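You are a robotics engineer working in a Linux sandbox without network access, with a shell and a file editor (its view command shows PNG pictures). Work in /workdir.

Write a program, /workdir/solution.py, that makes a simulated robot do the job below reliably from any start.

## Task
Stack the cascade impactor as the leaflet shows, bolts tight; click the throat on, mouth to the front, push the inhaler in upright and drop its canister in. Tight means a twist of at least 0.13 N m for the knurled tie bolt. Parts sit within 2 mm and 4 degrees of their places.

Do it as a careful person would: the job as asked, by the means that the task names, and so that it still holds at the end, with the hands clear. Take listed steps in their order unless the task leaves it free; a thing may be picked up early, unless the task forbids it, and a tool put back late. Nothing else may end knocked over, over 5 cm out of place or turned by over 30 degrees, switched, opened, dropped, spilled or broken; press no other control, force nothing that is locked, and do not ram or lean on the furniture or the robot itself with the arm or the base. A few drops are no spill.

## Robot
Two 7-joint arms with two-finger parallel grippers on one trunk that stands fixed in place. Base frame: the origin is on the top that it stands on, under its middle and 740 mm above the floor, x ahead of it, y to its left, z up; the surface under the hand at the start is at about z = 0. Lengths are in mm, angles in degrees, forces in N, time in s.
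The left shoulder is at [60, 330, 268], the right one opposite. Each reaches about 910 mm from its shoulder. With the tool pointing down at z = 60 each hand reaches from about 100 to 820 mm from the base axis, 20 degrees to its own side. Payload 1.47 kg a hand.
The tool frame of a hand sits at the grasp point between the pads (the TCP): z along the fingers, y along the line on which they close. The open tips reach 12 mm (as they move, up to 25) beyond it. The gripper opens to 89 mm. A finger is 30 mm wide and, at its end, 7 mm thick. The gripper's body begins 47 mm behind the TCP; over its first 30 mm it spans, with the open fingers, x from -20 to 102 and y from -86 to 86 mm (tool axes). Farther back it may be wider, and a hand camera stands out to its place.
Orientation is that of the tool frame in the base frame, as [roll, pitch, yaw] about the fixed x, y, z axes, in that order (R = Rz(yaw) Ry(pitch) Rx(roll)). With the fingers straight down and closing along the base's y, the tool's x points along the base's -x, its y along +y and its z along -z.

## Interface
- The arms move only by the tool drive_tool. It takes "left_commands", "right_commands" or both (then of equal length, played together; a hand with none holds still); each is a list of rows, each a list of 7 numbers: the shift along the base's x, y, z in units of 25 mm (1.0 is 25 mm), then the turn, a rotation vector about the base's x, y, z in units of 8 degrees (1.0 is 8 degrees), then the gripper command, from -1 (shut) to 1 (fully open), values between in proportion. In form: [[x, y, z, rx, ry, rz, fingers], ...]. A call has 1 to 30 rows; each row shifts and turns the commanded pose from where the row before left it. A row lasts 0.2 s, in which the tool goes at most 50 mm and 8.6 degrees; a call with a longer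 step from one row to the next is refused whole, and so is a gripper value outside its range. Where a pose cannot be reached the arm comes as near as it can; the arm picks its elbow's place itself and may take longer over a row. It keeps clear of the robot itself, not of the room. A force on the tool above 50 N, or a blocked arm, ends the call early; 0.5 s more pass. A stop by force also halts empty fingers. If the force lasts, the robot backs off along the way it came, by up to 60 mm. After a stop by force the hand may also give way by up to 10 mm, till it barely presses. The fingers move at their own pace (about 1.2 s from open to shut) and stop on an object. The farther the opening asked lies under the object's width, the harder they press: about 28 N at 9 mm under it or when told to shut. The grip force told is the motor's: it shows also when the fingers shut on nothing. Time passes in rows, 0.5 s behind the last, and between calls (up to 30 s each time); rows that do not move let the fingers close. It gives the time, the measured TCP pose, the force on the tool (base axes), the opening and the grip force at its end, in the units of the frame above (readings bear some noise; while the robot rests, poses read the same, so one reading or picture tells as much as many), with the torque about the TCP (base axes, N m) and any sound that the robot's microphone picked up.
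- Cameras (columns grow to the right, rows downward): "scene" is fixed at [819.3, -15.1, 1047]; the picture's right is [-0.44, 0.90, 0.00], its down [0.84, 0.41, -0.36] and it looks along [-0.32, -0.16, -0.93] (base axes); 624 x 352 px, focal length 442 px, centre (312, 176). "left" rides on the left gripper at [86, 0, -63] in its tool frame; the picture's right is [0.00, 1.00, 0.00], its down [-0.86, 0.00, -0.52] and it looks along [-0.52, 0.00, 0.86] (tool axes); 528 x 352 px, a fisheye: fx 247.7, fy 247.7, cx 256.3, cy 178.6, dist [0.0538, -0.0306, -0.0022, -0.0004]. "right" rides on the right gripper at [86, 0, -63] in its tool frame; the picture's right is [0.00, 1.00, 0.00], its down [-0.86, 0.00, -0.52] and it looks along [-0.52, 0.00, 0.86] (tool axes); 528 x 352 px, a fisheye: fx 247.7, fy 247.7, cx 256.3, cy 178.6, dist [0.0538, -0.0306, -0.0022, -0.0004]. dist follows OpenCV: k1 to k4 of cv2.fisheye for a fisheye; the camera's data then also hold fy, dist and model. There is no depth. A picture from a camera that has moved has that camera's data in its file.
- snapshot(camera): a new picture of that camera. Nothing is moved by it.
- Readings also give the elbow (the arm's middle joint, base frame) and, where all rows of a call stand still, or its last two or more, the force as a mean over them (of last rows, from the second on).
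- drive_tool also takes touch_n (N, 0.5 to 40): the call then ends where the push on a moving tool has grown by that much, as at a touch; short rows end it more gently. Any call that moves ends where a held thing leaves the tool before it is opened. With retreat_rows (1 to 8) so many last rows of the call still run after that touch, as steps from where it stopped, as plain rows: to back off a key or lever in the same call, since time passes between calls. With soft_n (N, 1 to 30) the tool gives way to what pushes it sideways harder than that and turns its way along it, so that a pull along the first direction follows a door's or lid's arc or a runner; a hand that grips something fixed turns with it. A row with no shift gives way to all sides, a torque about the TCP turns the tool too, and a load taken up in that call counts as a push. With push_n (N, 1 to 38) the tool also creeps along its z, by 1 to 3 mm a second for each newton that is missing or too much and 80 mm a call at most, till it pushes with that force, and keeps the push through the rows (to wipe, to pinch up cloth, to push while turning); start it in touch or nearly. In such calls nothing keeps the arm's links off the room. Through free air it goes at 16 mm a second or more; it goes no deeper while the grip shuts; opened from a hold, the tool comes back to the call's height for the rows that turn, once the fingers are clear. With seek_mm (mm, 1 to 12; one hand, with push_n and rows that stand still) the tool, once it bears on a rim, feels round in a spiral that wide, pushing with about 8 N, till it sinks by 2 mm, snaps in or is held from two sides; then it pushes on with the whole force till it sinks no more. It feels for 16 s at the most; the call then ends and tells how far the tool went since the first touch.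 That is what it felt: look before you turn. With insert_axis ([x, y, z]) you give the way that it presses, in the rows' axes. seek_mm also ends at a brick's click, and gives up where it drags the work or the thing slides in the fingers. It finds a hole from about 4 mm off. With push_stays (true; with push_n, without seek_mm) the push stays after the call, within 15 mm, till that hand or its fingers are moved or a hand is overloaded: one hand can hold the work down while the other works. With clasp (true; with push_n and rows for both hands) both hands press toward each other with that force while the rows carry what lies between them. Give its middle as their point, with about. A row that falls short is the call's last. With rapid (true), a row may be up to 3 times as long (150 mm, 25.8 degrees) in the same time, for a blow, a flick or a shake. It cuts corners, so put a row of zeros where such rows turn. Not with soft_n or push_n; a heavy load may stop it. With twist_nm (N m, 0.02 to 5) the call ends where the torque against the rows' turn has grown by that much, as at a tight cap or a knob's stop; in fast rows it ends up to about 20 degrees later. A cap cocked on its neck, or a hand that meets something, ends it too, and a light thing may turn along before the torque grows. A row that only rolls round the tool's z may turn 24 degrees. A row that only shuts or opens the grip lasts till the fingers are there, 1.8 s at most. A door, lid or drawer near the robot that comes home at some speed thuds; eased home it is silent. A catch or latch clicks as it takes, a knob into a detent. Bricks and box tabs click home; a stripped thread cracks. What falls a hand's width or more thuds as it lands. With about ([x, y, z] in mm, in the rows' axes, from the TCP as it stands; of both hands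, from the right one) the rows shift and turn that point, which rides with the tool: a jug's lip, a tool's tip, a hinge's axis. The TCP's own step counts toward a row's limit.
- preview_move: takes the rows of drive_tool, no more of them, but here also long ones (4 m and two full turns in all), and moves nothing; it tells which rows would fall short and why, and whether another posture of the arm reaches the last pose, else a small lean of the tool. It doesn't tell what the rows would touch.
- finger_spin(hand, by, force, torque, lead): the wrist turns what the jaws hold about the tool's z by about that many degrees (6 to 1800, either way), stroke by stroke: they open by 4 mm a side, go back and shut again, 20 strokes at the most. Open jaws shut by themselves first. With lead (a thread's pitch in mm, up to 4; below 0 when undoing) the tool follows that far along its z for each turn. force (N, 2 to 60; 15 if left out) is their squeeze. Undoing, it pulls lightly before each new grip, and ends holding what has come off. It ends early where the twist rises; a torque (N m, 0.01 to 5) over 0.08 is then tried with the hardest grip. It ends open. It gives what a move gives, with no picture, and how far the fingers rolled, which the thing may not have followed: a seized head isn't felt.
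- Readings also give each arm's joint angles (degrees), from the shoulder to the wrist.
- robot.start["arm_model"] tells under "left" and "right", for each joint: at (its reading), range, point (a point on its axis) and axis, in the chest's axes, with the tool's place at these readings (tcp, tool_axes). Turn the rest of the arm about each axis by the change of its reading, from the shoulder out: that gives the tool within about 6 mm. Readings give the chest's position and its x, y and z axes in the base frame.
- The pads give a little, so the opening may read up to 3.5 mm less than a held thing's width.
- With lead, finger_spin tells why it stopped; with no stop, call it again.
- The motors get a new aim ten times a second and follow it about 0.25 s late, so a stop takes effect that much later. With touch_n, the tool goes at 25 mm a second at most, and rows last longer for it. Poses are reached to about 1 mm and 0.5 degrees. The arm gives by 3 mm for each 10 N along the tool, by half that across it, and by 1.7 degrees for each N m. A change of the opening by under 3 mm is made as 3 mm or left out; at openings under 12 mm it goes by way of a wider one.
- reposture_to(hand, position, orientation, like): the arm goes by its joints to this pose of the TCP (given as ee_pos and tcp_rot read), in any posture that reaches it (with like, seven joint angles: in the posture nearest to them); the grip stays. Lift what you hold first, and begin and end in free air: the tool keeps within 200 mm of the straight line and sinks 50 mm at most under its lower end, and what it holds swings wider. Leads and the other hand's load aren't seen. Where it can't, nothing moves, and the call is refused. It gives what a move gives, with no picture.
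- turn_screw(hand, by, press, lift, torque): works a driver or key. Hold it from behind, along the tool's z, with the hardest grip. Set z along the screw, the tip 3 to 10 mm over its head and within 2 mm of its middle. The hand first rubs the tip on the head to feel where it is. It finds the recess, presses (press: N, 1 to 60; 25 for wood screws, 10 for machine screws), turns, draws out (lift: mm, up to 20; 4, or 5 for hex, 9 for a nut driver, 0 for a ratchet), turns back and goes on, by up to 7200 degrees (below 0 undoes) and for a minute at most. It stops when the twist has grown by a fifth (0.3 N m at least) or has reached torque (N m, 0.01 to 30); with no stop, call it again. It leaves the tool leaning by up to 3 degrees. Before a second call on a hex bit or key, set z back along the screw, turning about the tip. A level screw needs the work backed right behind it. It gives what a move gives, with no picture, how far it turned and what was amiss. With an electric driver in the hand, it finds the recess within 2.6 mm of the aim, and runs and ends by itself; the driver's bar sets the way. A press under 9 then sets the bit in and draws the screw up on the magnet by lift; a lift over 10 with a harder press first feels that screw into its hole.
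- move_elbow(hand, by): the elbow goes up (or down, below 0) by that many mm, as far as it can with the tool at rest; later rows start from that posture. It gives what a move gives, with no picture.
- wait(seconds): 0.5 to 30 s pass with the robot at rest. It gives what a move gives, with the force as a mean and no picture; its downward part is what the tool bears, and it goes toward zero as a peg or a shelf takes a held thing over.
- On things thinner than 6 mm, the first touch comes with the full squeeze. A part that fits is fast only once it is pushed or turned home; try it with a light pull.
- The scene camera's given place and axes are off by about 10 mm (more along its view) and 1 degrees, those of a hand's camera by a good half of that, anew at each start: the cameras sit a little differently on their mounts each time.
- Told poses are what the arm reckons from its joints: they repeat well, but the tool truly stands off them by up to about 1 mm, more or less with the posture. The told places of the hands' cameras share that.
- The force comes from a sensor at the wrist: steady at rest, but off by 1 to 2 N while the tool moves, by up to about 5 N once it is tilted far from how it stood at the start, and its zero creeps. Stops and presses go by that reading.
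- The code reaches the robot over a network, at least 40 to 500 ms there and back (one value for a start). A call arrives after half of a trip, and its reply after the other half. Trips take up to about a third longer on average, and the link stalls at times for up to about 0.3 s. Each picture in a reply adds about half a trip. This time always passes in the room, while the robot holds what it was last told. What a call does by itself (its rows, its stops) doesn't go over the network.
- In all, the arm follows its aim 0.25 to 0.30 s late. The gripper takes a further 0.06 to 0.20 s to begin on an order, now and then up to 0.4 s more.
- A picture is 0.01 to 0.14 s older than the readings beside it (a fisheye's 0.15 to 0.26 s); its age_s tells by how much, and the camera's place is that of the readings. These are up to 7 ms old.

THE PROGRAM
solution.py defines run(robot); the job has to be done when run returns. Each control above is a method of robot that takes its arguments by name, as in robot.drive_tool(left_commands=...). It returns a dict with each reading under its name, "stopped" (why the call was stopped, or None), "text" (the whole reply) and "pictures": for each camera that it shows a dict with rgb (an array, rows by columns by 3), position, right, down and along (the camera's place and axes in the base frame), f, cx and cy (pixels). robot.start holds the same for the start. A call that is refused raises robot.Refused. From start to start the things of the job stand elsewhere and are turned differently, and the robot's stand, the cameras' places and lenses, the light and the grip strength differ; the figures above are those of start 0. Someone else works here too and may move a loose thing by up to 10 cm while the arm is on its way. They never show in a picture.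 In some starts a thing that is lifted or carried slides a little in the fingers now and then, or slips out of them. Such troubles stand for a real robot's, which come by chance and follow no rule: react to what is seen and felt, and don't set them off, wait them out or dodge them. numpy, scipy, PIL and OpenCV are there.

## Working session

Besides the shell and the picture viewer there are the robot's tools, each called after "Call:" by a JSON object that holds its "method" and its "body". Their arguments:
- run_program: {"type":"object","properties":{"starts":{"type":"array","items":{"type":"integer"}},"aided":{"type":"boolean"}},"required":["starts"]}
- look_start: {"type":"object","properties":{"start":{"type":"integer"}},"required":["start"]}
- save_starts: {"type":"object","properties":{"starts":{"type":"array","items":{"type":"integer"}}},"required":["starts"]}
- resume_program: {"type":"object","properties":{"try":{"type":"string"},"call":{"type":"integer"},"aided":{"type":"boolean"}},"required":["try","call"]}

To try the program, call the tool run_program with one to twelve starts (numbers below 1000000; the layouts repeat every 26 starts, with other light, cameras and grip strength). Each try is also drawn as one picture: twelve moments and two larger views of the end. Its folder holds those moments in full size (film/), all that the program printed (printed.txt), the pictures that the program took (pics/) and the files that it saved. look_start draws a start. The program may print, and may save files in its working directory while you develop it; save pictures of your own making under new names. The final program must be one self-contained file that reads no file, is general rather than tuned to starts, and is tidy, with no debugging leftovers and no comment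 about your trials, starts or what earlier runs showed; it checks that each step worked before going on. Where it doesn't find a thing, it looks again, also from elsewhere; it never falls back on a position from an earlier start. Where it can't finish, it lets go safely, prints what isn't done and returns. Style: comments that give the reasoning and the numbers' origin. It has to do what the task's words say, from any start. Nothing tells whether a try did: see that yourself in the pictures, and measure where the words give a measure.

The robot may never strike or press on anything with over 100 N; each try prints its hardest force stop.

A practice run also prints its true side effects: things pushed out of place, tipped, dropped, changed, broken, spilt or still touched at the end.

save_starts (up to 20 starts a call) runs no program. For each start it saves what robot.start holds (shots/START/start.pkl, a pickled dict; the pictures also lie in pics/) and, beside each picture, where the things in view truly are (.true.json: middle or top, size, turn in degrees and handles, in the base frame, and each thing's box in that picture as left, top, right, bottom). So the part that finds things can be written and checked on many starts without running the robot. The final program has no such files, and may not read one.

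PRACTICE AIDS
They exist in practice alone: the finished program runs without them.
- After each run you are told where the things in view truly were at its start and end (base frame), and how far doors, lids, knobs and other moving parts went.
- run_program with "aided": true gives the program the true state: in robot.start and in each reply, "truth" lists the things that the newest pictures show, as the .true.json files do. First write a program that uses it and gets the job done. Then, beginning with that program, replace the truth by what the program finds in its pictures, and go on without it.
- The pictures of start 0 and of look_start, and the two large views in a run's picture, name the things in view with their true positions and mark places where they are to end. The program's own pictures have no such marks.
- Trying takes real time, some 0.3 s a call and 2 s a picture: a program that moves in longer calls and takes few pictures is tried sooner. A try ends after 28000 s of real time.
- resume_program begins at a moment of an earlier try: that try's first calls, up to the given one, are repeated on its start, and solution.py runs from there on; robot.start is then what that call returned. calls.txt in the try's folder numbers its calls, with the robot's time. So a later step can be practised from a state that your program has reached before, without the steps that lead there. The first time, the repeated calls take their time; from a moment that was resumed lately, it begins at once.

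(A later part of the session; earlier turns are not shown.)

```bash
cd /workdir; cat src/g_*
```

```text
# ---------------------------------------------------------------------------
# The bench: what lies where, and how the hands get about over it
# ---------------------------------------------------------------------------

class Bench:
    def __init__(self, robot):
        self.robot = robot
        self.arms = [Arm(robot, "left"), Arm(robot, "right")]
        self.stages = [Part(kind) for kind in STAGE_KINDS]
        self.cups = [Part(CUP_KIND) for _ in range(5)]
        self.bolts = [Part(BOLT_KIND) for _ in range(2)]
        self.filter, self.cone, self.throat, self.inhaler, self.canister = map(
            Part, (FILTER_KIND, CONE_KIND, THROAT_KIND, INHALER_KIND, CANISTER_KIND))
        # In the order of the search: a small outline also fits inside a larger part.
        self.loose = [*self.stages, self.cone, self.throat, self.inhaler, *self.bolts,
                      self.canister, self.filter, *self.cups]
        self.trunk = Thing(TRUNK, upright(np.zeros(3)))
        self.leaflet = None
        self.boards = []
        self.stands = []    # the sleeves and the socket on the boards
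        self.stack = None   # the base with what is stacked on it
        self.fittings = []  # the parts that sit on the stack off its axis, or turned
        self.mishaps = []   # the tool's poses in which a part could not be taken

    def things(self, without=None):
        things = [self.trunk, self.leaflet, *self.boards, *self.stands, self.stack, *self.fittings]
        things += [part for part in self.loose if part.found]
        return [thing for thing in things if thing not in (None, without)]

    def screens(self, thing):
        """What may hide some of a thing."""
        return [other for other in self.things(without=thing) if other is not self.leaflet
                and other not in self.boards and apart(other.place, thing.place) < 150]

    def nearest_arm(self, place):
        return min(self.arms, key=lambda arm: apart(arm.shoulder, place))

    def use(self, arm):
        for other in self.arms:
            if other is not arm:
                self.park(other)
        return arm

    def park(self, arm):
        """Out of the other arm's way, and above the leaflet."""
        place = at_height(arm.shoulder + [370, 100 * arm.sign, 0], 330)
        if length(place - arm.tool.place) > 20:
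            roll = np.clip(arm.roll_now(), -110, 110)
            self.travel(arm, Pose(place, attitude(arm.outward_yaw(place) + roll)), 290)

    def route(self, arm, goal, pace, lowest):
        """Poses that take the tool to a goal over whatever is in the way. A part is carried no
        higher than it must be, so that it has not far to fall."""
        relief = Relief(self.things(without=arm.held))
        hull, room = hand_hull(round(max(arm.opening, arm.asked))), 22
        if arm.held:
            hull, room = np.vstack([hull, arm.grip.point(arm.held.shape.corners)]), 10
        way = arm.way_to(goal, pace)
        line, ends = [pose.place[2] for pose in way], [0, -1] if arm.held else slice(None)
        for _ in range(2):  # a pose that is drawn within reach may come over something else
            needed = [pose.place[2] + room - relief.headroom(pose.point(hull), 14) for pose in way]
            needed = maximum_filter1d(np.maximum(needed, lowest), 3)  # the arm cuts corners
            needed[ends] = np.maximum(needed, line)[ends]
            heights = np.minimum(np.maximum.accumulate(needed),  # one hump, with no dips in it
                                 np.maximum.accumulate(needed[::-1])[::-1])
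            way = [arm.within_reach(Pose(at_height(pose.place, z), pose.axes), 10)
                   for pose, z in zip(way, heights)]
        return [arm.tool, way[0], *way]

    def travel(self, arm, goal, lowest=0.0):
        """Takes the tool to a pose, gently if it holds a part. Where the arm falls short, the rest
        of the way is worked out anew."""
        pace = 20 if arm.held else 40
        for level in (lowest, 0, 0):
            stopped = arm.follow(self.route(arm, goal, pace, level), pace)
            if stopped:
                raise Trouble(f"the {arm.side} arm was stopped: {stopped}")
            arm.lift_elbow()
            if apart(goal.place, arm.tool.place) < 25:
                if gap(arm.tool, goal) > 2:
                    arm.go(goal, pace=pace)
                return
        raise Trouble(f"the {arm.side} arm does not get to {goal.place.round()}")

    def look_around(self, arm, middle, z, rolls):
        """Pictures of a place from several sides, from as near over it as the hand can get."""
        self.use(arm)
        if not arm.held:
            arm.asked = FULL_OPENING
        relief, views = Relief(self.things(without=arm.held)), []
        middle = max(apart(middle, (0, 0)), 190) * heading(bearing(middle))  # off the mast
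        for roll in sorted(rolls, reverse=bool(arm.roll_now() > 0)):
            yaw = arm.outward_yaw(middle) + roll
            pose = Pose(at_height(middle - 0.08 * z * heading(yaw), z), attitude(yaw))
            for _ in range(4):
                lack = 22 - relief.headroom(pose.point(hand_hull(FULL_OPENING)), 14)
                pose = arm.within_reach(pose.shifted(max(lack, 0) * UP), 40)
            # Things that have not been found yet are passed well above.
            self.travel(arm, pose, 240 if apart(pose.place, arm.tool.place) > 80 else z)
            views.append(arm.look())
        return views

    def survey(self):
        """Finds the large things from afar; then each hand looks over one board and the base,
        which also tells how its camera truly sits; then the parts are found."""
        self.find_large_things()
        areas = []
        for arm, board in zip(self.arms, self.boards):
            views = self.look_around(arm, board.place, 265, (-110, 0, 110))
            pairs = [self.look_around(arm, self.stack.place, z, (-90, 90)) for z in (180, 95)]
            self.calibrate(arm, board, views, pairs)
            areas.append(Area(arm, views, board.place, 170, 1))
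            leaflet, score = Ground(views, self.leaflet.place, 50).find(LEAFLET)
            trace("leaflet", self.leaflet.place, self.leaflet.yaw, leaflet.place, leaflet.yaw, float(score))  #DEV
            if arm is self.nearest_arm(leaflet.place) and score > 0.6:
                self.leaflet = leaflet
        for part in self.loose:
            if not self.locate(part, areas):
                self.search(part)
            if part.kind.stand and part.standing:
                self.stands.append(Thing(part.kind.stand, part))

    def find_large_things(self):
        picture = self.robot.start["pictures"]["scene"]
        for _ in range(3):
            ground, things, scores = Ground([View(picture)], np.array([400, -50, 0]), 500), [], []
            for shape in (BOARD, BOARD, BASE, LEAFLET):
                thing, score = ground.find(shape, things)
                things, scores = things + [thing], scores + [score]
            trace("large", np.array(scores))  #DEV
            if min(scores) > 0.42:
                *boards, self.stack, self.leaflet = things
                self.boards = sorted(boards, key=lambda board: -board.place[1])
                return
            for arm in self.arms:  # an arm may be in the way
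                self.park(arm)
            picture = self.robot.snapshot(camera="scene")["pictures"]["scene"]
        raise Trouble("the boards, the base and the leaflet were not all found")

    def calibrate(self, arm, board, far, pairs):
        """Corrects the camera's mount till the board and the base stand at one place each in all
        the views. Edges can be mistaken at first, so the best of several beginnings is kept."""
        views = far + sum(pairs, [])
        rough = [Ground(views, board.place, 60).find(BOARD)[0],
                 Ground(views, self.stack.place, 130).find(BASE)[0]]
        results = []
        for offset in np.vstack([np.zeros(3), 6 * np.eye(3), -6 * np.eye(3)]):
            arm.mount[:] = [*offset, 0, 0, 0]
            plates = [Thing(plate.shape, plate) for plate in rough]
            fit_together([(views, plate) for plate in plates], SLIDE_AND_TURN,
                         (24, 18, 13, 9, 6, 4, 2, 1.5), mount=arm.mount)
            score = np.mean([agreement(views, plate) for plate in plates])
            results.append((score, arm.mount.copy(), plates))
        score, arm.mount[:], plates = max(results, key=lambda result: result[0])
        trace("calibrated", arm.side, arm.mount, np.array([r[0] for r in results]), plates[1].place, plates[1].yaw)  #DEV
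        if score < 0.5:
            raise Trouble(f"the {arm.side} camera's pictures do not fit the board and the base")
        board.put(plates[0])
        self.stack.put(plates[1])
        # The arm's own error changes with its posture, but not as the wrist rolls. So the base
        # may stand a little differently for each pair of views from opposite sides.
        scenes = [(far, board)] + [(pair, Thing(BASE, self.stack)) for pair in pairs]
        fit_together(scenes, SLIDE, (3, 2, 1.5, 1.5), mount=arm.mount)
        trace("   then", arm.mount, *[thing.place for _, thing in scenes[1:]])  #DEV
        surface = board.point(lattice(((-115, 115), (-115, 115), (BOARD_TOP, BOARD_TOP)), 20))
        arm.grey = np.median(np.vstack([view.colours(surface) for view in far]), axis=0)

    def locate(self, part, areas):
        """Finds a part that stands on a board, clear of the things that are known."""
        relief, seen = Relief(self.things(without=part)), []
        for area in areas:
            allowed = np.zeros(area.edges.shape, bool)
            level = np.abs(area.levels - BOARD_TOP - part.shape.corners[:, 2].min()).argmin()
            allowed[level] = relief.heights(area.xy, 10) == BOARD_TOP
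            sightings = itertools.islice(area.sightings(part.kind, [UP], allowed), 8)
            seen += [(score, thing, area) for thing, score in sightings]
        for score, thing, area in sorted(seen, key=lambda sighting: -sighting[0]):
            thing = Thing(part.shape + (part.kind.stand or Shape()),
                          Pose(at_height(thing.place, BOARD_TOP), thing.axes))
            if (fit(area.views, thing, part.freedoms, (3, 2, 1.5)) > 0.5
                    and area.bears_out(thing, part.kind.patches)):
                part.put(thing)
                part.found, part.finder = True, area.arm
                trace("located", part.kind.name, part.place, part.yaw, float(score), agreement(area.views, thing))  #DEV
                return True
        return False

    def candidates(self, part, area, seat, least, guesses=()):
        """The poses in which an area's pictures show at least that share of a part's edges, the
        best first. It lies on the table or on something, and in nothing but its seat."""
        others = self.things(without=part)
        relief, bearers = Relief(others), Relief(set(others) - {self.trunk, self.leaflet})
        area.discount(relief)
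        levels, under = area.levels[:, None, None], bearers.heights(area.xy, 15)
        allowed = (levels > -5) & (levels < under + 5) & ((levels < 14) | (levels > under - 14))
        sightings = itertools.islice(area.sightings(part.kind, part.ups, allowed), 60)
        things = []
        for thing in [*guesses, *(thing for thing, _ in sightings)]:
            fit(area.views, thing, FREE, (5, 4, 3, 2, 1.5, 1.5), self.screens(thing))
            if (score := agreement(area.views, thing, self.screens(thing))) > 0.55: trace("   candidate", thing.middle, "tilt %.0f yaw %.0f" % (thing.tilt, bearing(thing.axes[:, 2]) if thing.tilt > 20 else thing.yaw), float(score), relief.headroom(thing.middle[None]), bearers.headroom(thing.corners, 8))  #DEV
            if (relief.headroom(thing.middle[None]) > -3 and thing.corners[:, 2].min() > -7
                    and bearers.headroom(thing.corners, 8) < 8):
                things.append(thing)
        if seat:
            things.append(Thing(part.shape, seat.rest()))
            fit(area.views, things[-1], SLIDE, (3, 2, 1.5), self.screens(things[-1]))
        leads = {}  # by how many points the edges that show outnumber those that don't
        for thing in things:
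            borne = borne_out(area.views, thing, self.screens(thing))
            if borne.sum() > max(least * len(borne), 50):
                leads[thing] = 2 * borne.sum() - len(borne)
        return sorted(leads, key=leads.get, reverse=True)

    def scan(self, place, z, radius, cell):
        arm = self.nearest_arm(place)
        return Area(arm, self.look_around(arm, place, z, (-110, 0, 110)), place, radius, cell)

    def see_board(self, board, views):
        """A board lies loose too. If it has been moved, what stood on it has gone along."""
        seen = Ground(views, board.place, 130).find(BOARD)[0]
        seen.axes = turn(wrap(seen.yaw - board.yaw, 90) * UP) @ board.axes
        score = fit(views, seen, SLIDE_AND_TURN, (13, 9, 6, 4, 2, 1.5))
        trace("   board", board.own(seen.place), wrap(seen.yaw - board.yaw), score, agreement(views, board))  #DEV
        # A board is up to 5 mm off its shape's width, so a smaller shift tells nothing.
        if score > 0.45 and np.abs(seen.corners - board.corners).max() > 8:
            for thing in self.stands + self.loose:
                if Relief([board]).heights(thing.middle):
                    thing.put(seen @ board.inverse @ thing)
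            board.put(seen)

    def search(self, part, seat=None):
        """Looks for a part that is not where it was: round there first, then all over the table,
        and at last with less demand. What may be the part is looked at again from close by."""
        part.found, last = False, at_height(part.place, 0)
        spots = lattice(((300, 540), (-420, 420), (0, 0)), 280)
        spots = sorted(spots, key=lambda spot: apart(spot, last))
        for least, spot in itertools.product((0.62, 0.5), [last, *spots]):
            trace("search", part.kind.name, spot)  #DEV
            wide, tried = self.scan(spot, 265, 200, 2), []
            for board in self.boards:
                if apart(board.place, spot) < 220:
                    self.see_board(board, wide.views)
            for rough in self.candidates(part, wide, seat, least):
                if all(apart(rough.middle, place) > 20 for place in tried):
                    tried.append(rough.middle)
                    area = self.scan(rough.middle, rough.top + 90, 20, 1)
                    for thing in self.candidates(part, area, seat, least, [rough]):
                        if area.bears_out(thing, part.kind.patches):
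                            self.adopt(part, thing, area)
                            return
        raise Trouble(f"the {part.kind.name} was not found")

    def adopt(self, part, thing, area):
        """A part that lies nearly on the table or a board lies just on it."""
        floor = float(Relief(self.boards).heights(thing.middle))
        level = abs(wrap(thing.tilt, 180)) < 6
        if abs(thing.corners[:, 2].min() - floor) < 4:
            middle = thing.middle
            if level:
                thing.axes = tipping(thing.axes[:, 2], UP if thing.tilt < 90 else -UP) @ thing.axes
            thing.place += at_height(middle - thing.middle, floor - thing.corners[:, 2].min())
            fit(area.views, thing, SLIDE_AND_TURN, (2, 1.5), self.screens(thing))
        part.put(thing)
        part.found, part.finder, part.standing = True, area.arm, thing.tilt < 0.1
        trace("found", part.kind.name, part.middle, part.tilt, part.yaw)  #DEV
```

```bash
cd /workdir; cat src/h_*
```

```text
# ---------------------------------------------------------------------------
# Taking a part and bringing it to its seat
# ---------------------------------------------------------------------------

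def awkwardness(arm, tool, width, relief):
    """What it costs to have the tool there and on its way there: crowding by other things, an arm
    that is nearly straight, folded or at the mast, and a wrist that is nearly straight or at the
    end of its roll (175 degrees)."""
    lean = lean_of(tool.axes)
    righted = Pose(tool.place + 70 * UP, attitude(tool.yaw, np.clip(lean, -25, 25)))
    spans, bends, rolls = np.abs([arm.posture(pose) for pose in (tool, righted)]).T
    spare, span, bend, roll = REACH - max(spans), min(spans), min(bends), max(rolls)
    hull = tool.point(hand_hull(width + 12))
    links = np.linspace(arm.shoulder, tool.point(WRIST), 20)  # they are 110 mm thick
    room = min(np.hypot(*hull.T[:2]).min(), np.hypot(*links.T[:2]).min() - 55) - MAST_RADIUS
    if spare < 14 or span < 190 or room < 0 or bend < 15 or roll > 164:
        return math.inf
    wants = np.clip([(35 - spare) / 10, (280 - span) / 20, (25 - room) / 5, (35 - bend) / 5,
                     (roll / 110) ** 2], 0, None)
    return relief.crowding(hull) + wants @ wants


class Handling(Bench):
    def plan(self, part, seat):
        """Chooses an arm and a grasp, and where the part goes: to its seat (None) or, if it has
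        fallen, to a free place first. There it stands up, or is a quarter turn nearer to it."""
        def to_seat(arm, grasp):
            if LEAST_LEAN <= wrap(grasp.slant) <= MOST_LEAN and abs(grasp.axes[2, 1]) < 0.01:
                yield (wrap(grasp.slant) / 12) ** 2, seat.poses_for(part, grasp), True

        def aside(arm, grasp):
            if part.kind.stand:  # it cannot stand by itself
                yield from to_seat(arm, grasp)
            for lean in wrap(grasp.slant + np.arange(0, 360, 90)):
                if LEAST_LEAN <= lean <= MOST_LEAN:
                    rest = Thing(part.shape, Pose(np.zeros(3), attitude(0, lean) @ grasp.axes.T))
                    rest.place = -at_height(rest.middle, rest.corners[:, 2].min())
                    turns = round(rest.tilt / 90)
                    toll = 60 * turns + 90 * (turns >= round(part.tilt / 90))
                    toll += 30 * bool(part.kind.stand) + ((lean - 15) / 20) ** 2
                    if turns or part.kind is not BOLT_KIND:  # a throat only tips onto its mouth
                        yield toll, (place @ rest for place in places[arm]), False

        choice = part.standing and self.choose(part, part.standing_grasps(), to_seat)
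        if not choice:
            places = {arm: self.free_places(arm, part) for arm in self.arms}
            choice = self.choose(part, part.fallen_grasps(), aside)
        if not choice:
            raise Trouble(f"neither hand can take the {part.kind.name} to its place")
        arm, grasp, goal, seated = choice
        seat.spin = goal.yaw - seat.host.yaw
        return arm, grasp, None if seated else goal

    def choose(self, part, grasps, goals):
        """The least awkward arm, grasp and goal; `goals` offers lots of them with a toll each."""
        here, there = Relief(self.things()), Relief(self.things(without=part))
        takings, least, choice = [], 300, None
        for grasp, arm in itertools.product(grasps, self.arms):
            tool = part @ grasp
            cost = grasp.toll + awkwardness(arm, tool, grasp.width, here)
            cost += sum(max(0, 40 - gap(tool, mishap)) for mishap in self.mishaps)
            takings.append((cost + (0 if arm is part.finder else 6), arm, grasp))
        for cost, arm, grasp in sorted(takings, key=lambda taking: taking[0]):
            for toll, poses, seated in goals(arm, grasp) if cost < least else ():
                for pose in poses if cost + toll < least else ():
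                    total = cost + toll + awkwardness(arm, pose @ grasp, grasp.width, there)
                    if total < least:
                        least, choice = total, (arm, grasp, pose, seated)
                        info = (arm.side, "toll %.0f take %.0f goal %.0f total %.0f" % (grasp.toll, cost, toll, total), "lean %.0f %.0f" % (lean_of((part @ grasp).axes), lean_of((pose @ grasp).axes)), "roll %.0f %.0f" % (arm.roll(part @ grasp), arm.roll(pose @ grasp)), grasp.width, pose.place, "tilt %.0f %.0f" % (part.tilt, pose.tilt))  #DEV
        trace("plan", part.kind.name, *(info if choice else ()))  #DEV
        return choice

    def free_places(self, arm, part):
        """Some level places, each with a yaw at which the hand can lean far either way. The table
        surely is there between the boards and the trunk."""
        relief, radius = Relief(self.things(without=part)), part.shape.radius + 20
        corners = np.vstack([board.corners for board in self.boards] + [self.trunk.place])
        table = cv2.convexHull(np.float32(corners[:, :2]))
        disc = np.vstack([ring(r, 0).edges[:, :3] for r in np.arange(0, radius, 6)])
        places = []
        for place in lattice(((240, 660), (-500, 340), (0, 0)), 30):
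            heights = relief.heights(place + disc)
            if (cv2.pointPolygonTest(table, tuple(place[:2]), True) > radius
                    and heights.min() == heights.max() <= BOARD_TOP):
                place = at_height(place, heights[0])
                for yaw in range(0, 360, 30):
                    tools = [Pose(place + 35 * UP, attitude(yaw, lean)) for lean in (-30, 60)]
                    cost = sum(awkwardness(arm, tool, 70, relief) for tool in tools)
                    places.append((cost + apart(place, part.place) / 100, upright(place, yaw)))
        return [place for _, place in sorted(places, key=lambda option: option[0])[:8]]

    def see(self, view, part, freedoms, doubt=0):
        """Refines a part's pose by a picture. Returns whether the picture bears it out. Where its
        place is in doubt by some mm, its rings can be mistaken for each other; a poor fit is then
        begun anew from places round about."""
        best, score, sight = None, 0, part.middle - view.eye
        if -sight[2] < 0.3 * length(sight):  # so flat a view tells only where it is sideways
            freedoms = np.array([[*heading(bearing(sight) + 90), 0, 0, 0]])
        for way in [np.zeros(3)] + [doubt * heading(a) for a in range(0, 360, 60) if doubt]:
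            if score < 0.75:
                guess = Thing(part.shape, part.shifted(way))
                agreed = fit([view], guess, freedoms, screens=self.screens(part))
                if agreed > score + 0.05:
                    best, score = guess, agreed
        trace("   see", part.kind.name, best and part.own(best.place), best and wrap(best.yaw - part.yaw), score)  #DEV
        if score > 0.5:
            part.put(best)
        return score > 0.5

    def take(self, arm, part, grasp):
        """Looks at the part from above and from close by, and grips it. Returns whether it is
        held; it may no longer be at its place."""
        def above(height):
            tool = part @ grasp
            away = UP - tool.axes[2, 1] * tool.axes[:, 1]  # along the pads
            return tool.shifted(height * away / away[2])

        self.use(arm).asked = grasp.width + 14
        tips = (part @ grasp).point([[x, 0, tip_reach(grasp.width)] for x in (-15, 15)])[:, 2].min()
        over = part.top - tips  # this far up, the fingers are clear of it
        self.travel(arm, above(max(over + 25, 75 - tips)))
        part.found = self.see(arm.look(), part, part.freedoms, doubt=3)
        if part.found:
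            arm.go(above(over + 12))
            part.found = self.see(arm.look(), part, part.freedoms)
        if part.found:
            arm.go(above(over + 6), within=0.8)
            if not arm.move(above(0), pace=5, touch_n=6) and self.grip(arm, part, grasp):
                # Should it stay behind, the fingers must be off it before they move sideways.
                arm.shift((over + 6) * UP, pace=15)
                return True
            self.mishaps.append(above(0))
            arm.go(above(over + 25), pace=15)
        return False

    def grip(self, arm, part, grasp):
        """Shuts the fingers round the part and measures how it lies in them."""
        arm.set_opening(0)
        trace("   gripped", arm.opening, float(arm.reading("grip_force")), arm.tool.place - (part @ grasp).place)  #DEV
        part.axes = turn((arm.tool.yaw - (part @ grasp).yaw) * UP) @ part.axes  # the pads square it
        # Of a fallen part the fingers may hide most; then the width must do.
        fits = abs(arm.opening - grasp.width) < 2.5
        if not (fits and (self.see(arm.look(), part, SLIDE) or not part.standing)):
            arm.set_opening(grasp.width + 14)
            return False
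        arm.held, arm.grip, arm.held_width = part, arm.tool.inverse @ part, arm.opening
        part.origin = Pose(part.place, part.axes)
        return True

    def carry(self, arm, goal):
        self.travel(arm, goal @ arm.grip.inverse)

    def release(self, arm):
        """Lets go, and goes up till the fingertips are 25 mm over the part."""
        rise = arm.held.top + 25 - arm.tool.point([0, 0, tip_reach(arm.opening)])[2]
        arm.let_go(10)
        arm.shift(rise * UP, pace=15)

    def set_down(self, arm, pose):
        """Lowers the part that is held to a pose, by touch, and lets go."""
        part = arm.held
        drop = 12 + (part.kind.stand.top if part.kind.stand and pose.tilt < 5 else 0)
        self.carry(arm, pose.shifted(drop * UP))
        arm.shift(-(drop + 10) * UP, pace=2, touch_n=4)
        trace("   set down", part.place - pose.place, arm.reading("force"), arm.reading("joint angles"))  #DEV
        self.release(arm)
        part.put(pose)

    def see_stack(self, views, rough=None):
        """Refines the pose of the stack, if the pictures bear it out; the fittings go along. Only
        the base's edges count, so that the errors of the stages' places don't add up."""
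        stack = Thing(self.stack.shape, rough or self.stack)
        screens = self.fittings + [arm.held for arm in self.arms if arm.held]
        score = fit(views, stack, SLIDE_AND_TURN, screens=screens)
        trace("   stack", stack.place[:2], stack.yaw, score)  #DEV
        if score <= 0.5:
            return False
        for fitting in self.fittings:
            fitting.put(stack @ self.stack.inverse @ fitting)
        self.stack.put(stack)
        return True

    def find_stack(self, arm):
        """Looks for the stack from several sides; it stands loose and may have been moved."""
        top = max(thing.top for thing in (self.stack, *self.fittings))
        hanging = length(arm.grip.place) if arm.held else 25
        for rolls in ((-70, 0, 70), (-120, -40, 40, 120)):
            trace("search stack")  #DEV
            views = self.look_around(arm, self.stack.place, max(top + hanging + 20, 180), rolls)
            rough, _ = Ground(views, self.stack.place, 130).find(BASE)
            if self.see_stack(views) or self.see_stack(views, rough):
                return
        raise Trouble("the stack was not found")

    def see_load(self, arm, view):
        """Measures how the part lies in the fingers now. Returns whether it has slid in them."""
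        part, tool = arm.held, arm.tool
        before = tool @ arm.grip
        part.put(before)
        slid = not self.see(view, part, SLIDE) or length(part.place - before.place) > 1.8
        if slid:  # which way it went shows only in its size, so the best of several fits is kept
            guesses = [Thing(part.shape, before.shifted(tool.axes @ way))
                       for way in lattice(((-5, 5), (0, 0), (-5, 5)), 5)]
            scores = [fit([view], guess, SHIFT, screens=self.fittings) for guess in guesses]
            part.put(guesses[np.argmax(scores)])
            trace("   SLID", (part.place - before.place) @ tool.axes, max(scores))  #DEV
        arm.grip = tool.inverse @ part
        return slid

    def see_host(self, view, seat):
        """Refines the pose of what has the seat. The throat hides the stack from over its mouth."""
        seen = seat.host in (self.throat, self.inhaler) or self.see_stack([view])
        if seat.host is self.stack:
            return seen
        return self.see(view, seat.host, SLIDE if seat.host is self.inhaler else SLIDE_AND_TURN)

    def line_up(self, arm, seat):
        """Brings the part in line with its seat. One picture shows both, so the errors of the
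        camera's place fall out."""
        for _ in range(5):
            view = arm.look()
            if self.see_load(arm, view) and seat.host is self.stack:
                raise Slid  # these seats are so shallow that the height must be known
            if not self.see_host(view, seat):
                self.find_stack(arm)
                self.carry(arm, seat.hover())
            elif length(seat.hover().place - arm.held.place) > 3:
                arm.go(seat.hover() @ arm.grip.inverse, within=1)
            else:
                arm.go(seat.pose(seat.near) @ arm.grip.inverse, within=0.5, pace=10)
                return
        raise Trouble(f"the {arm.held.kind.name} could not be lined up")

    def feel_home(self, arm, seat, force, beyond=3.0):
        """Moves the part along its way till it touches. Returns how far it then is from home."""
        arm.shift(seat.inward * (seat.short_of(arm.held) + beyond), pace=1.5, touch_n=force)
        trace("   felt", seat.host.own(arm.held.place) - seat.place, arm.reading("force"))  #DEV
        return seat.short_of(arm.held)

    def settle(self, arm, seat, force, rows=6):
        """Presses, giving way sideways, so that the seat's bevel centres the part. Returns how
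        far it then is from home."""
        before = arm.tool  #DEV
        arm.stand(rows, push_n=force, soft_n=1, insert_axis=seat.inward.tolist())
        trace("   settled", seat.host.own(arm.held.place) - seat.place, "tool", before.own(arm.tool.place), turn_between(before.axes, arm.tool.axes), arm.reading("force"))  #DEV
        return seat.short_of(arm.held)

    def seat_part(self, arm, seat, insert):
        """A picture doesn't tell well how far along its line of sight a part is. So where the
        part won't go in, it is next taken to lie higher or lower in the fingers."""
        self.carry(arm, seat.hover())
        for change in (0, 0, 1.5, -3, 4.5, -6, 3):
            if change and seat.host is self.stack:
                raise Slid
            sight = arm.grip.place - arm.camera.place
            arm.grip = arm.grip.shifted(change * sight / sight[2])
            self.line_up(arm, seat)
            if insert(arm, seat):
                return
            arm.shift(-seat.inward * (seat.far - seat.short_of(arm.held)), pace=6, soft_n=2)
        raise Trouble(f"the {arm.held.kind.name} does not go home")

    def is_seated(self, arm, part, seat):
        """Whether a picture shows the part at rest in its seat."""
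        view = arm.look()
        self.see_host(view, seat)
        part.put(seat.rest())
        seen = self.see(view, part, SLIDE_AND_TURN if part in (self.cone, self.throat) else SLIDE)
        trace("   seated", seat.host.own(part.place) - seat.place)  #DEV
        return seen

    def bring(self, part, seat, insert):
        """One go at bringing a part to its seat. Returns whether it is there."""
        arm, grasp, aside = self.plan(part, seat)
        try:
            if not self.take(arm, part, grasp):
                return False
            if aside:
                self.set_down(arm, aside)
            else:
                try:
                    self.seat_part(arm, seat, insert)
                except Slid:
                    print(f"The {part.kind.name} is set down, to be taken anew.")
                    self.set_down(arm, part.origin)
                    return False
                self.release(arm)
                if self.is_seated(arm, part, seat):
                    return True
        except Lost:
            print(f"The {part.kind.name} has slipped out of the fingers.")
            arm.set_opening(grasp.width + 10)
        part.found = False
        return False

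    def install(self, part, seat, insert):
        """Takes a part to its seat and has `insert` put it in; looks for it anew where need be."""
        for _ in range(12):
            if not part.found:
                self.search(part, seat)
            if seat.has(part) or self.bring(part, seat, insert):
                self.loose.remove(part)
                return
        raise Trouble(f"the {part.kind.name} is not in its place")

    def let_go_safely(self):
        """Puts back what a hand still holds, or else lowers it onto what is under it."""
        for arm in self.arms:
            with contextlib.suppress(Trouble, Lost, self.robot.Refused):
                if arm.held:
                    self.set_down(arm, arm.held.origin)
            with contextlib.suppress(Trouble, Lost, self.robot.Refused):
                if arm.held:
                    arm.shift(-arm.held.place[2] * UP, pace=5, touch_n=4)
                arm.let_go(8)
                arm.shift(60 * UP, pace=15)
```

```bash
cd /workdir; cat src/i_*; cat dev.py
```

```text
# ---------------------------------------------------------------------------
# The job
# ---------------------------------------------------------------------------

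# Heights over the table, found by touch.
CONE_LEVEL = FIRST_LEVEL + 6 * STAGE_RISE
EAR_TOP = CONE_LEVEL + 14
BOLT_REST = 49.0    # a bolt's tip, as it stands on the thread in its post
BOLT_DOWN = 43.0    # and once its head is on the ear; the pitch is 1 mm
THROAT_LEVEL = 147.3

# The cone's neck stands close by a bolt's head: at this height of the TCP and this opening the
# fingers roll round the head and clear the neck by about 2 mm.
SPIN_HEIGHT = 181.3
SPIN_OPENING = 27.5
TIGHT = 0.13  # N m, as the task asks


class Job(Handling):
    def steps(self):
        """The leaflet's steps, in its order."""
        yield "find the parts", self.survey
        for number, stage in enumerate(self.stages):
            level, name = FIRST_LEVEL + number * STAGE_RISE, stage.kind.name
            if number:
                yield f"put a cup under the {name}", lambda: self.stack_up(self.next_cup(), level)
            else:
                yield "put the filter on the base", lambda: self.stack_up(self.filter, level)
            yield f"stack the {name}", lambda: self.stack_up(stage, level)
        yield "put the cone on", lambda: self.stack_up(self.cone, CONE_LEVEL)
        yield "put the bolts in", self.put_bolts_in
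        yield "tighten the bolts", self.tighten_bolts
        yield "click the throat on", self.fit_throat
        yield "push the inhaler in", self.fit_inhaler
        yield "drop the canister in", self.fit_canister
        yield "set the inhaler straight", self.square_inhaler
        yield "take the hands away", self.clear_hands

    def next_cup(self):
        """The cups are all alike; they are taken from right to left."""
        return min((cup for cup in self.cups if cup in self.loose), key=lambda cup: cup.place[1])

    def stack_up(self, part, level):
        def insert(arm, seat):
            # The arm drifts by half a millimetre as it comes down, so the aim is mended on the way.
            stopped = any(arm.move(seat.pose(out) @ arm.grip.inverse, pace=1.5, touch_n=4)
                          for out in (4.5, 1.5))
            short = seat.short_of(part) if stopped else self.feel_home(arm, seat, 4)
            # A part that stays on the seat's rim stands 2.5 to 3 mm high.
            return short < 1.2 or short < 4.5 and self.settle(arm, seat, 5) < 1.5

        # The lowest parts are lined up from above the posts.
        self.install(part, Seat(self.stack, level * UP, max(22, 60 - level), 8), insert)
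        if part is self.cone:  # the plays of the stages add up, so it is kept track of by itself
            part.axes = turn(wrap(part.yaw - self.stack.yaw, 180) * UP) @ self.stack.axes
            self.fittings.append(part)
        else:
            self.stack.shape += part.shape.body.moved(z=level)

    def put_bolts_in(self):
        for bolt, side in zip(sorted(self.bolts, key=lambda bolt: -length(bolt.place)), (-1, 1)):
            self.put_bolt_in(bolt, side)

    def put_bolt_in(self, bolt, side):
        def insert(arm, seat):
            # Through the cone's ear first; then toward the post, and the loose cone goes along.
            arm.shift(-18 * UP, pace=2, touch_n=2)
            if seat.short_of(bolt) > ear - 8:
                return False
            over_post = self.stack.point([0, side * POST_Y, BOLT_REST + 12])
            arm.shift(over_post - bolt.place, pace=5, touch_n=5)
            return self.feel_home(arm, seat, 3, beyond=6) < 8 and self.settle(arm, seat, 3) < 4.5

        ear = EAR_TOP - BOLT_REST
        place = [0, side * POST_Y, BOLT_REST - CONE_LEVEL]
        self.install(bolt, Seat(self.cone, place, ear + 11, ear + 5, facing=-90 * side), insert)
        self.fittings.append(bolt)

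    def see_head(self, bolt):
        """Measures where a bolt's head is, and returns the arm, which is then over it. Pictures
        from opposite sides give its middle free of the camera's errors. The fingers stand on
        either side of it, neither toward the cone's neck."""
        arm = self.use(self.nearest_arm(self.stack.place))
        arm.asked, height = SPIN_OPENING, SPIN_HEIGHT + 32
        for _ in range(3):
            outward, views = arm.outward_yaw(bolt.place), []
            roll = np.clip((self.stack.yaw + 90 - outward) % 180, 25, 155)
            for yaw in (outward + roll - 180, outward + roll):
                self.travel(arm, Pose(at_height(bolt.place, height), attitude(yaw)))
                views.append(arm.look())
            self.see_stack(views)
            heads = [Thing(BOLT_HEAD, upright(at_height(bolt.place, z)))
                     for z in (BOLT_DOWN, BOLT_REST)]
            scores = [fit(views, head, SHIFT, (6, 4, 3, 2, 1.5)) for head in heads]
            trace("   head", self.stack.own(heads[np.argmax(scores)].place), max(scores), roll)  #DEV
            if max(scores) > 0.5:
                bolt.put(heads[np.argmax(scores)])
                return arm
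            self.find_stack(arm)
        raise Trouble("a bolt's head was not found")

    def reach_round(self, arm, bolt):
        """Lowers the open fingers round the head that they stand over."""
        goal = Pose(at_height(bolt.place, SPIN_HEIGHT), attitude(arm.tool.yaw))
        for _ in range(3):
            arm.go(goal.shifted(18 * UP), within=0.6)
            if not arm.move(goal, pace=4, touch_n=4):
                return
        raise Trouble("the fingers do not get round a bolt's head")

    def wind_back(self, arm):
        """Opens, and rolls anticlockwise to where the wrist has room for a stroke."""
        arm.set_opening(SPIN_OPENING)
        angle = 135 - arm.roll_now()
        count = max(1, math.ceil(abs(angle) / 22.5))
        righting = turn_between(arm.tool.axes, attitude(arm.tool.yaw))
        rise = SPIN_HEIGHT - arm.tool.place[2]
        arm.drive([[0, 0, rise, *righting]] + [[0, 0, 0, 0, 0, angle / count]] * count)

    def leave(self, arm):
        arm.set_opening(SPIN_OPENING)
        arm.shift(25 * UP, pace=12)

    def spin(self, arm, angle):
        """Turns the head in strokes. The grip is light, so that the head can sink in it, and the
        hand gives way sideways, so that it doesn't drag the base about."""
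        while True:
            stroke = min(angle, arm.roll_now() + 135)
            count = math.ceil(stroke / 22.5)
            arm.asked = BOLT_KIND.width - 4.8
            rows = [np.zeros(6)] * 2 + [[0, 0, 0, 0, 0, -stroke / count]] * count
            angle -= stroke
            if arm.drive(rows, twist_nm=0.12, soft_n=2) or angle < 20:
                return
            self.wind_back(arm)

    def run_down(self, bolt):
        """Spins a bolt down till its head is just short of the ear. One that went on alone would
        lever the cone up on the other side, and lift the other bolt off its thread."""
        for _ in range(4):
            arm = self.see_head(bolt)
            if bolt.place[2] < BOLT_DOWN + 2:
                return
            # While it stands on the thread, its height is known better than the pictures tell.
            height = BOLT_REST if bolt.place[2] > BOLT_REST - 1.5 else bolt.place[2]
            self.reach_round(arm, bolt)
            self.spin(arm, 360 * (height - BOLT_DOWN - 0.5))
            self.leave(arm)
        raise Trouble("a bolt does not take its thread")

    def tighten(self, bolt, wanted):
        """Turns on with the hardest grip till the head bears that twist, and returns what it has
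        borne. The twist is read twice at rest: while the bolt still gives, it dies away there."""
        arm = self.see_head(bolt)
        self.reach_round(arm, bolt)
        borne = 0
        for stroke in range(8):
            self.wind_back(arm)
            zero = np.mean([arm.twist() for _ in range(3)])
            arm.asked = 0
            arm.stand(3, soft_n=2)
            seen = []  #DEV
            # The twist comes and goes with the head's eight flats, so readings are taken in threes.
            for angle in (15, 15, 15, 45, 15, 15, 90, 15, 15):
                arm.drive([[0, 0, 0, 0, 0, -5]] * (angle // 5))
                twist = arm.twist() - zero
                seen.append(twist)  #DEV
                if twist > max(borne, min(wanted, TIGHT)):
                    borne = max(borne, min(twist, arm.twist() - zero))
                if borne >= wanted:
                    break
            trace("   twists", np.array(seen), borne, arm.reading("force"), float(arm.reading("grip_force")))  #DEV
            # The fingers slip on the head at about 0.2 N m; weak ones may not get that far.
            if borne >= wanted or borne > TIGHT and stroke > 4:
                break
        self.leave(arm)
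        return borne

    def tighten_bolts(self):
        """By turns, so that the cone stays level; the last round shows that both still hold."""
        for bolt in self.bolts:
            self.run_down(bolt)
        for wanted in (0.07, 0.17, 0.17):
            borne = [self.tighten(bolt, wanted) for bolt in self.bolts]
        print("The bolts bear", " and ".join(f"{twist:.2f}" for twist in borne), "N m.")
        if min(borne) < TIGHT:
            raise Trouble("a bolt does not get tight")

    def fit_throat(self):
        def insert(arm, seat):
            # Its bore narrows 9 mm short of home. The catch takes at about 20 N.
            if self.feel_home(arm, seat, 4) > 14 or self.settle(arm, seat, 5, rows=12) > 6:
                return False
            for force in (10, 18, 23, 28):
                arm.stand(8, push_n=force, soft_n=2, insert_axis=seat.inward.tolist())
                trace("   pushed", force, seat.short_of(arm.held), arm.reading("force"))  #DEV
                if arm.heard:
                    return True
            return False

        self.install(self.throat, Seat(self.cone, (THROAT_LEVEL - CONE_LEVEL) * UP, 26, 20), insert)
        self.fittings.append(self.throat)

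    def inhaler_seat(self):
        """The play in the throat's mouth lets the inhaler sag by 3 degrees."""
        sag = Pose([0.2, 0, -0.6], turn([0, 3, 0]))
        return Seat(self.throat, [49.8, 0, 23.4], 26, 18, way=[1, 0, 0], sag=sag)

    def fit_inhaler(self):
        def insert(arm, seat):
            # It slides in easily; over 4 N at this height would tip the stack.
            return self.settle(arm, seat, 3, rows=25) < 3

        self.install(self.inhaler, self.inhaler_seat(), insert)
        self.inhaler.shape = INHALER.body + INHALER_RIM  # it may swivel; the canister's way is here
        self.fittings.append(self.inhaler)

    def fit_canister(self):
        def insert(arm, seat):
            # It is let go 3 mm over its seat, before the fingers meet the inhaler's rim.
            short = self.feel_home(arm, seat, 3, beyond=-3)
            if 38 < short < 46 and self.settle(arm, seat, 2, rows=3) < 38:
                short = self.feel_home(arm, seat, 3, beyond=-3)
            return short < 15

        self.install(self.canister, Seat(self.inhaler, 15 * UP, 51, 46), insert)
        self.fittings.append(self.canister)

    def square_inhaler(self):
        """The canister may have nudged it aside: 0.5 mm there are 1.3 degrees about the mouth.
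        Pads that close lightly on it set it straight again."""
        seat = self.inhaler_seat()
        arm, grasp, _ = self.plan(self.inhaler, seat)
        self.use(arm).asked = grasp.width + 14
        self.travel(arm, (seat.rest() @ grasp).shifted(75 * UP))
        self.see_host(arm.look(), seat)
        if arm.move(seat.rest() @ grasp, pace=5, touch_n=3):
            raise Trouble("the fingers do not get round the inhaler")
        for go in range(6):
            seen = self.is_seated(arm, self.inhaler, seat)
            aside = self.throat.own(self.inhaler.place)[1]
            if not seen or abs(aside) < 0.5 or go == 5:
                break
            goal = arm.tool.shifted(-aside * self.throat.axes[:, 1]) if go else seat.rest() @ grasp
            arm.go(goal, within=0.4)
            arm.set_opening(grasp.width - 3)
            arm.set_opening(grasp.width + 14)
        arm.shift(75 * UP, pace=15)
        if not seen or abs(aside) > 1.5:
            raise Trouble("the inhaler does not sit straight")

    def clear_hands(self):
        for arm in self.arms:
            self.park(arm)


def run(robot):
    job = Job(robot)
    steps = job.steps()
    for name, step in steps:
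        trace("STEP", name)  #DEV
        try:
            step()
        except Exception as trouble:  # whatever it is, no hand is to be left holding something
            DEV["over"] = True; trace("TROUBLE", _tb.format_exc()); steps = ()  #DEV
            print(f"Stopped: {trouble}.")
            print("Not done:", "; ".join([name] + [later for later, _ in steps]))
            job.let_go_safely()
            return
    print("The impactor is assembled.")


# ---- development harness (not part of the final program) ----
import pickle as _pickle, os as _os, time as _time, glob as _glob, traceback as _tb
np.set_printoptions(precision=2, suppress=True, linewidth=170)


def trace(*a):
    line = " ".join(("%.2f" % x if isinstance(x, float) else str(x)) for x in a)
    line = "[%d %.0f] " % (REC.n, REC.last["clock"]) + line
    if REC.robot is None:
        print(line)
    else:
        with open("trace.txt", "a") as f:
            f.write(line + "\n")


def _pack(reply):
    r = dict(reply)
    r["pictures"] = {c: {**p, "rgb": cv2.imencode(".png", p["rgb"])[1]} for c, p in (reply.get("pictures") or {}).items()}
    return r


def _unpack(reply):
    r = dict(reply)
    r["pictures"] = {c: {**p, "rgb": cv2.imdecode(p["rgb"], cv2.IMREAD_COLOR)} for c, p in reply["pictures"].items()}
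    return r


def load_log(path):
    out = []
    with open(path, "rb") as f:
        while True:
            try:
                out.append(_pickle.load(f))
            except (EOFError, _pickle.UnpicklingError):
                return out


def _append(path, item):
    with open(path, "ab") as f:
        _pickle.dump(item, f)


class EndOfLog(BaseException):
    pass


class Recorder:
    """Logs all calls. With a robot, `played` is only copied; without one it is played from call `n` on."""

    def __init__(self, robot, played=None, path="log.pkl", n=0):
        self.robot, self.played, self.n, self.path = robot, played or [], n, path
        self.Refused = robot.Refused if robot else ValueError
        self.start = _unpack(self.played[0][2]) if played else robot.start
        self.last = self.start
        for entry in self.played[:n + 1]:
            self.last = {**self.last, **entry[2]}
            if path:
                _append(path, entry)
        if not played:
            _append(path, ("start", {}, _pack(self.start)))

    def __getattr__(self, name):
        def call(**args):
            self.n += 1
            if self.robot is None:
                if self.n >= len(self.played):
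                    raise EndOfLog()
                was, old, reply = self.played[self.n]
                if was != name or [k for k in old if "commands" in k] != [k for k in args if "commands" in k]:
                    print("REPLAY DIFFERS at", self.n, was, list(old), name, list(args))
                    raise EndOfLog()
                reply = _unpack(reply)
            else:
                try:
                    reply = getattr(self.robot, name)(**args)
                except self.Refused as e:
                    trace("REFUSED", name, str(e)[:300])
                    _append(self.path, (name, args, _pack({**self.last, "pictures": {}, "stopped": "refused"})))
                    raise
                _append(self.path, (name, args, _pack(reply)))
            self.last = {**self.last, **reply}
            return reply
        return call


def _P(p):
    return p.place.copy(), p.axes.copy()


def _parts(J):
    return [*J.stages, J.cone, J.throat, J.inhaler, *J.bolts, J.canister, J.filter, *J.cups]


def get_state(J):
    parts = _parts(J)
    return dict(parts=[(_P(p), p.found, p.finder and p.finder.side, p in J.loose, p.standing) for p in parts],
                fittings=[parts.index(p) for p in J.fittings], boards=[_P(b) for b in J.boards],
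                stack=J.stack and _P(J.stack), leaflet=J.leaflet and _P(J.leaflet), stands=[(s.shape is SLEEVE, _P(s)) for s in J.stands],
                arms=[({k: v for k, v in a.reply.items() if k not in ("pictures", "truth", "arm_model")}, _P(a.tool), a.asked, a.mount.copy(), a.grey) for a in J.arms])


def stack_shape(stages_done):
    shape = BASE
    for k in range(stages_done):
        shape += (STAGE + (CUP if k else FILTER)).body.moved(z=FIRST_LEVEL + k * STAGE_RISE)
    return shape


def set_state(J, st):
    parts = _parts(J)
    for p, (pose, found, finder, loose, *standing) in zip(parts, st["parts"]):
        p.put(Pose(*pose)); p.found = found; p.finder = finder and J.arms[finder == "right"]; p.standing = all(standing)
        if not loose:
            J.loose.remove(p)
    J.fittings = [parts[i] for i in st["fittings"]]
    J.boards = [Thing(BOARD, Pose(*b)) for b in st["boards"]]
    done = sum(p not in J.loose for p in J.stages)
    J.stack = Thing(stack_shape(done), Pose(*st["stack"]))
    if sum(p not in J.loose for p in J.cups + [J.filter]) > done:
        J.stack.shape += CUP.body.moved(z=FIRST_LEVEL + done * STAGE_RISE)
    J.leaflet = st.get("leaflet") and Thing(LEAFLET, Pose(*st["leaflet"]))
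    J.stands = [Thing(SLEEVE if sleeve else SOCKET, Pose(*pose)) for sleeve, pose in st.get("stands", [])]
    for a, (reply, tool, asked, mount, grey) in zip(J.arms, st["arms"]):
        a.reply, a.tool, a.asked, a.grey = reply, Pose(*tool), asked, grey
        a.mount[:] = mount


_run, _steps, _look, _drive = run, Job.steps, Arm.look, Arm.drive
RESUME = None
DEV = dict(job=None, step=None, pend=[], skip=0, state=None, out=".")


def _flush():
    J = DEV["job"]
    for d, arm in DEV["pend"]:
        parts = _parts(J)
        d.update(parts=[(p.kind.name, _P(p), p in J.loose) for p in parts], held=parts.index(arm.held) if arm.held else None,
                 stack=J.stack and _P(J.stack), mount=arm.mount.copy(), state=d.pop("state"))
        if DEV["out"]:
            _append(DEV["out"] + "/looks.pkl", d)
    DEV["pend"].clear()


def _dev_steps(self):
    DEV["job"] = self
    if DEV["state"]:
        set_state(self, DEV["state"])
    for index, (name, step) in enumerate(_steps(self)):
        if index >= DEV["skip"]:
            _flush()
            DEV["step"] = name
            if DEV["out"] and not DEV.get("over"):
                _append(DEV["out"] + "/states.pkl", (REC.n, index, name, get_state(self)))
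            yield name, step


def _dev_look(self):
    _flush()
    view = _look(self)
    DEV["pend"].append((dict(n=REC.n, side=self.side, tool=_P(self.tool), opening=self.opening, step=DEV["step"], state=get_state(DEV["job"])), self))
    return view


def _dev_drive(self, *a, **k):
    _flush()
    return _drive(self, *a, **k)


Job.steps, Arm.look, Arm.drive = _dev_steps, _dev_look, _dev_drive


def resume_from(folder, n):
    _, DEV["skip"], _, DEV["state"] = [s for s in load_log(folder + "/states.pkl") if s[0] == n][0]


def run(robot):
    global REC
    t = _time.time()
    if RESUME:
        resume_from(*RESUME)
        REC = Recorder(robot, load_log(RESUME[0] + "/log.pkl")[:RESUME[1] + 1], n=RESUME[1])
    else:
        REC = Recorder(robot)
    try:
        _run(REC)
    finally:
        _flush()
        print("calls", REC.n, "real", round(_time.time() - t), "cpu", round(_time.process_time()))
```

```bash
cd /workdir; ls runs | tail -8; cat tr.sh; ./tr.sh 039_start136 615 800 | cut -c1-200 | head -90; echo; grep -n "STEP click" runs/039_start141/trace.txt
```

```text
038_start102
038_start103
038_start105
038_start111
039_start105
039_start111
039_start136
039_start141
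#!/bin/bash
# tr.sh RUN from to [candidates]
awk -v a=${2:-0} -v b=${3:-99999} -v k=${4:-2} '{split(substr($1,2),x," "); if ($1 ~ /^\[[0-9]+$/) m=x[1]+0} m<a||m>b{next} /located|elbow|leaflet/{next} /candidate/{if(++n>k) next} !/candidate/{n=0} {print}' runs/$1/trace.txt | cut -c1-190
[615 1087] STEP click the throat on
[615 1087] plan throat right toll 3 take 18 goal 1 total 19 lean -12 -12 roll -36 11 30 [369.23 -92.26 147.3 ] tilt 0 0
[617 1091]    see throat [ 0.68 -0.62  0.  ] 0.07 0.78
[619 1093]    see throat [-0.11 -0.19  0.  ] 0.27 0.78
[623 1099]    gripped 31.60 27.80 [-0.02 -0.15 -0.5 ]
[624 1099]    see throat [0.35 0.05 0.  ] 0.00 0.66
[627 1106]    see throat [-0.47 -0.28 -0.  ] 0.00 0.74
[627 1106]    stack [368.04 -90.97] 47.53 0.69
[627 1106]    see cone [1.47 1.18 0.  ] 0.10 0.78
[631 1113]    stop stopped in row 11 (right hand): touch None 31.60
[631 1113]    felt [ 0.55 -0.57  9.34] [-0.6  0.   0.6]
[632 1116]    settled [-0.17 -0.81  1.54] tool [0.9  0.18 7.78] [ 0.  -0.   0.1] [-0.8 -0.8  4.5]
[633 1118]    pushed 10 0.12 [-0.3 -1.   9. ]
[634 1120]    pushed 18 -0.73 [-0.9 -0.7 16.6]
[635 1122]    pushed 23 -0.95 [-1.2 -0.2 21.6]
[636 1125]    pushed 28 -1.26 [-1.4 -1.2 26.5]
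[638 1126]    see throat [-0.18  0.16  0.  ] 0.00 0.57
[638 1126]    stack [368.59 -90.8 ] 47.93 0.77
[638 1126]    see cone [-0.44 -0.11  0.  ] -0.05 0.78
[640 1128]    see throat [ 0.01  0.01 -0.  ] 0.00 0.57
[640 1128]    stack [368.71 -90.78] 47.66 0.82
[640 1128]    see cone [-0.15  0.09  0.  ] 0.10 0.83
[643 1135]    stop stopped in row 16 (right hand): touch None 31.60
[643 1135]    felt [-0.01 -0.35  0.71] [-0.2  0.3  1.2]
[644 1138]    settled [ 0.19 -0.44  0.61] tool [0.22 0.08 0.06] [0. 0. 0.] [-0.8 -0.5  5.5]
[645 1140]    pushed 10 -0.29 [-0.6  0.5  8.5]
[646 1142]    pushed 18 -1.34 [-1.  -0.4 17. ]
[647 1145]    pushed 23 -1.57 [-1.9 -0.7 23.9]
[648 1147]    pushed 28 -1.89 [-1.3  0.3 26.7]
[650 1149]    see throat [ 0.26  0.2  -0.  ] 0.00 0.39
[650 1149]    SLID [ 2.48  0.42 -4.12] 0.80
[650 1149]    stack [368.76 -90.19] 47.42 0.76
[650 1149]    see cone [-0.26 -0.3   0.  ] -0.05 0.86
[653 1152]    see throat [0.01 0.95 0.  ] 0.00 0.75
[653 1152]    stack [368.44 -90.88] 47.80 0.77
[653 1152]    see cone [0.48 0.21 0.  ] -0.30 0.88
[655 1156]    stop stopped in row 10 (right hand): touch None 31.60
[655 1156]    felt [1.02 0.05 9.49] [-0.2  0.6 -0.1]
[656 1159]    settled [ 1.   -0.23  2.59] tool [1.36 0.27 6.77] [0. 0. 0.] [-0.7  0.8  4.5]
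[657 1161]    pushed 10 1.87 [-1.3  1.2  9.1]
[658 1164]    pushed 18 0.46 [-1.   2.2 16.1]
[659 1166]    pushed 23 0.35 [-1.4  0.7 21.6]
[660 1168]    pushed 28 0.04 [-1.9 -0.4 26.9]
[662 1170]    see throat [-1.02  0.4   0.  ] 0.00 0.61
[662 1170]    stack [368.8  -90.51] 47.61 0.79
[662 1170]    see cone [-0.31  0.07  0.  ] -0.26 0.79
[665 1172]    see throat [0.   0.01 0.  ] 0.00 0.56
[665 1172]    stack [368.44 -90.97] 48.12 0.72
[665 1172]    see cone [0.48 0.01 0.  ] 0.07 0.81
[668 1177]    stop stopped in row 7 (right hand): touch None 31.60
[668 1177]    felt [ 0.87  0.69 13.62] [0.5 1.6 0.5]
[669 1180]    settled [2.37 0.93 6.32] tool [ 3.02 -0.29  6.83] [-0.14 -0.01  0.02] [ 0.5  1.2 -0.2]
[671 1182]    see throat [ 0.73 -0.98 -0.  ] 0.00 0.56
[671 1182]    stack [368.38 -90.6 ] 47.78 0.72
[671 1182]    see cone [ 0.12 -0.05  0.  ] 0.66 0.77
[673 1183]    see throat [0.01 0.   0.  ] 0.00 0.59
[673 1183]    stack [368.39 -91.04] 47.78 0.73
[673 1183]    see cone [0.02 0.02 0.  ] -0.06 0.79
[677 1190]    stop stopped in row 11 (right hand): touch None 31.60
[677 1190]    felt [0.19 0.04 8.1 ] [-0.1  0.4  0. ]
[678 1193]    settled [0.08 0.18 0.5 ] tool [ 1.41 -0.25  7.47] [ 0.01 -0.14  0.02] [0.6 0.2 3.1]
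[679 1195]    pushed 10 -0.54 [-0.1  0.3  8.7]
[680 1197]    pushed 18 -1.39 [-0.8 -0.6 17.3]
[681 1200]    pushed 23 -1.71 [-0.8  0.  22.1]
[682 1202]    pushed 28 -1.93 [-1.   0.4 27.1]
[684 1203]    see throat [-1.11 -1.   -0.  ] 0.00 0.61
[684 1203]    stack [368.07 -90.87] 47.97 0.67
[684 1203]    see cone [ 0.18 -0.19  0.  ] -0.74 0.85
[687 1206]    see throat [-0.05  2.11  0.01] 0.00 0.48
[687 1206]    SLID [-1.58 -1.59  2.75] 0.82
[687 1206]    stack [368.22 -90.85] 47.61 0.73
[687 1206]    see cone [-0.23  0.05  0.  ] 1.02 0.81
[690 1209]    see throat [ 0.   -0.02 -0.  ] 0.00 0.83
[690 1209]    stack [368.47 -90.79] 47.68 0.73
[690 1209]    see cone [-0.05  0.15  0.  ] -0.62 0.84
[692 1213]    stop stopped in row 10 (right hand): touch None 31.60
[692 1213]    felt [0.76 0.35 9.81] [ 0.   1.3 -0.4]
[693 1216]    settled [0.84 0.33 2.41] tool [ 1.62 -0.07  7.22] [-0.06 -0.07  0.02] [-0.4  0.3  3.8]
[694 1219]    pushed 10 1.89 [-0.5  1.1  9.7]
[695 1221]    pushed 18 0.57 [-1.1 -0.1 17.1]
[696 1223]    pushed 23 0.15 [-1.4  0.2 22.2]
[697 1226]    pushed 28 -0.15 [-1.6  0.8 27.1]
[699 1227]    see throat [ 0.02 -0.44 -0.  ] 0.00 0.50
[699 1227]    SLID [ 0.76  0.57 -2.84] 0.89
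[699 1227]    stack [368.7  -90.44] 47.44 0.80
[699 1227]    see cone [-0.58  0.    0.  ] 0.31 0.84
[703 1231]    see throat [ 0.84  0.31 -0.  ] 0.00 0.82
[703 1231]    stack [368.53 -90.53] 47.73 0.77
[703 1231]    see cone [ 0.48 -0.05  0.  ] -0.00 0.82
[707 1238]    stop stopped in row 15 (right hand): touch None 31.60

258:[604 1116] STEP click the throat on
```

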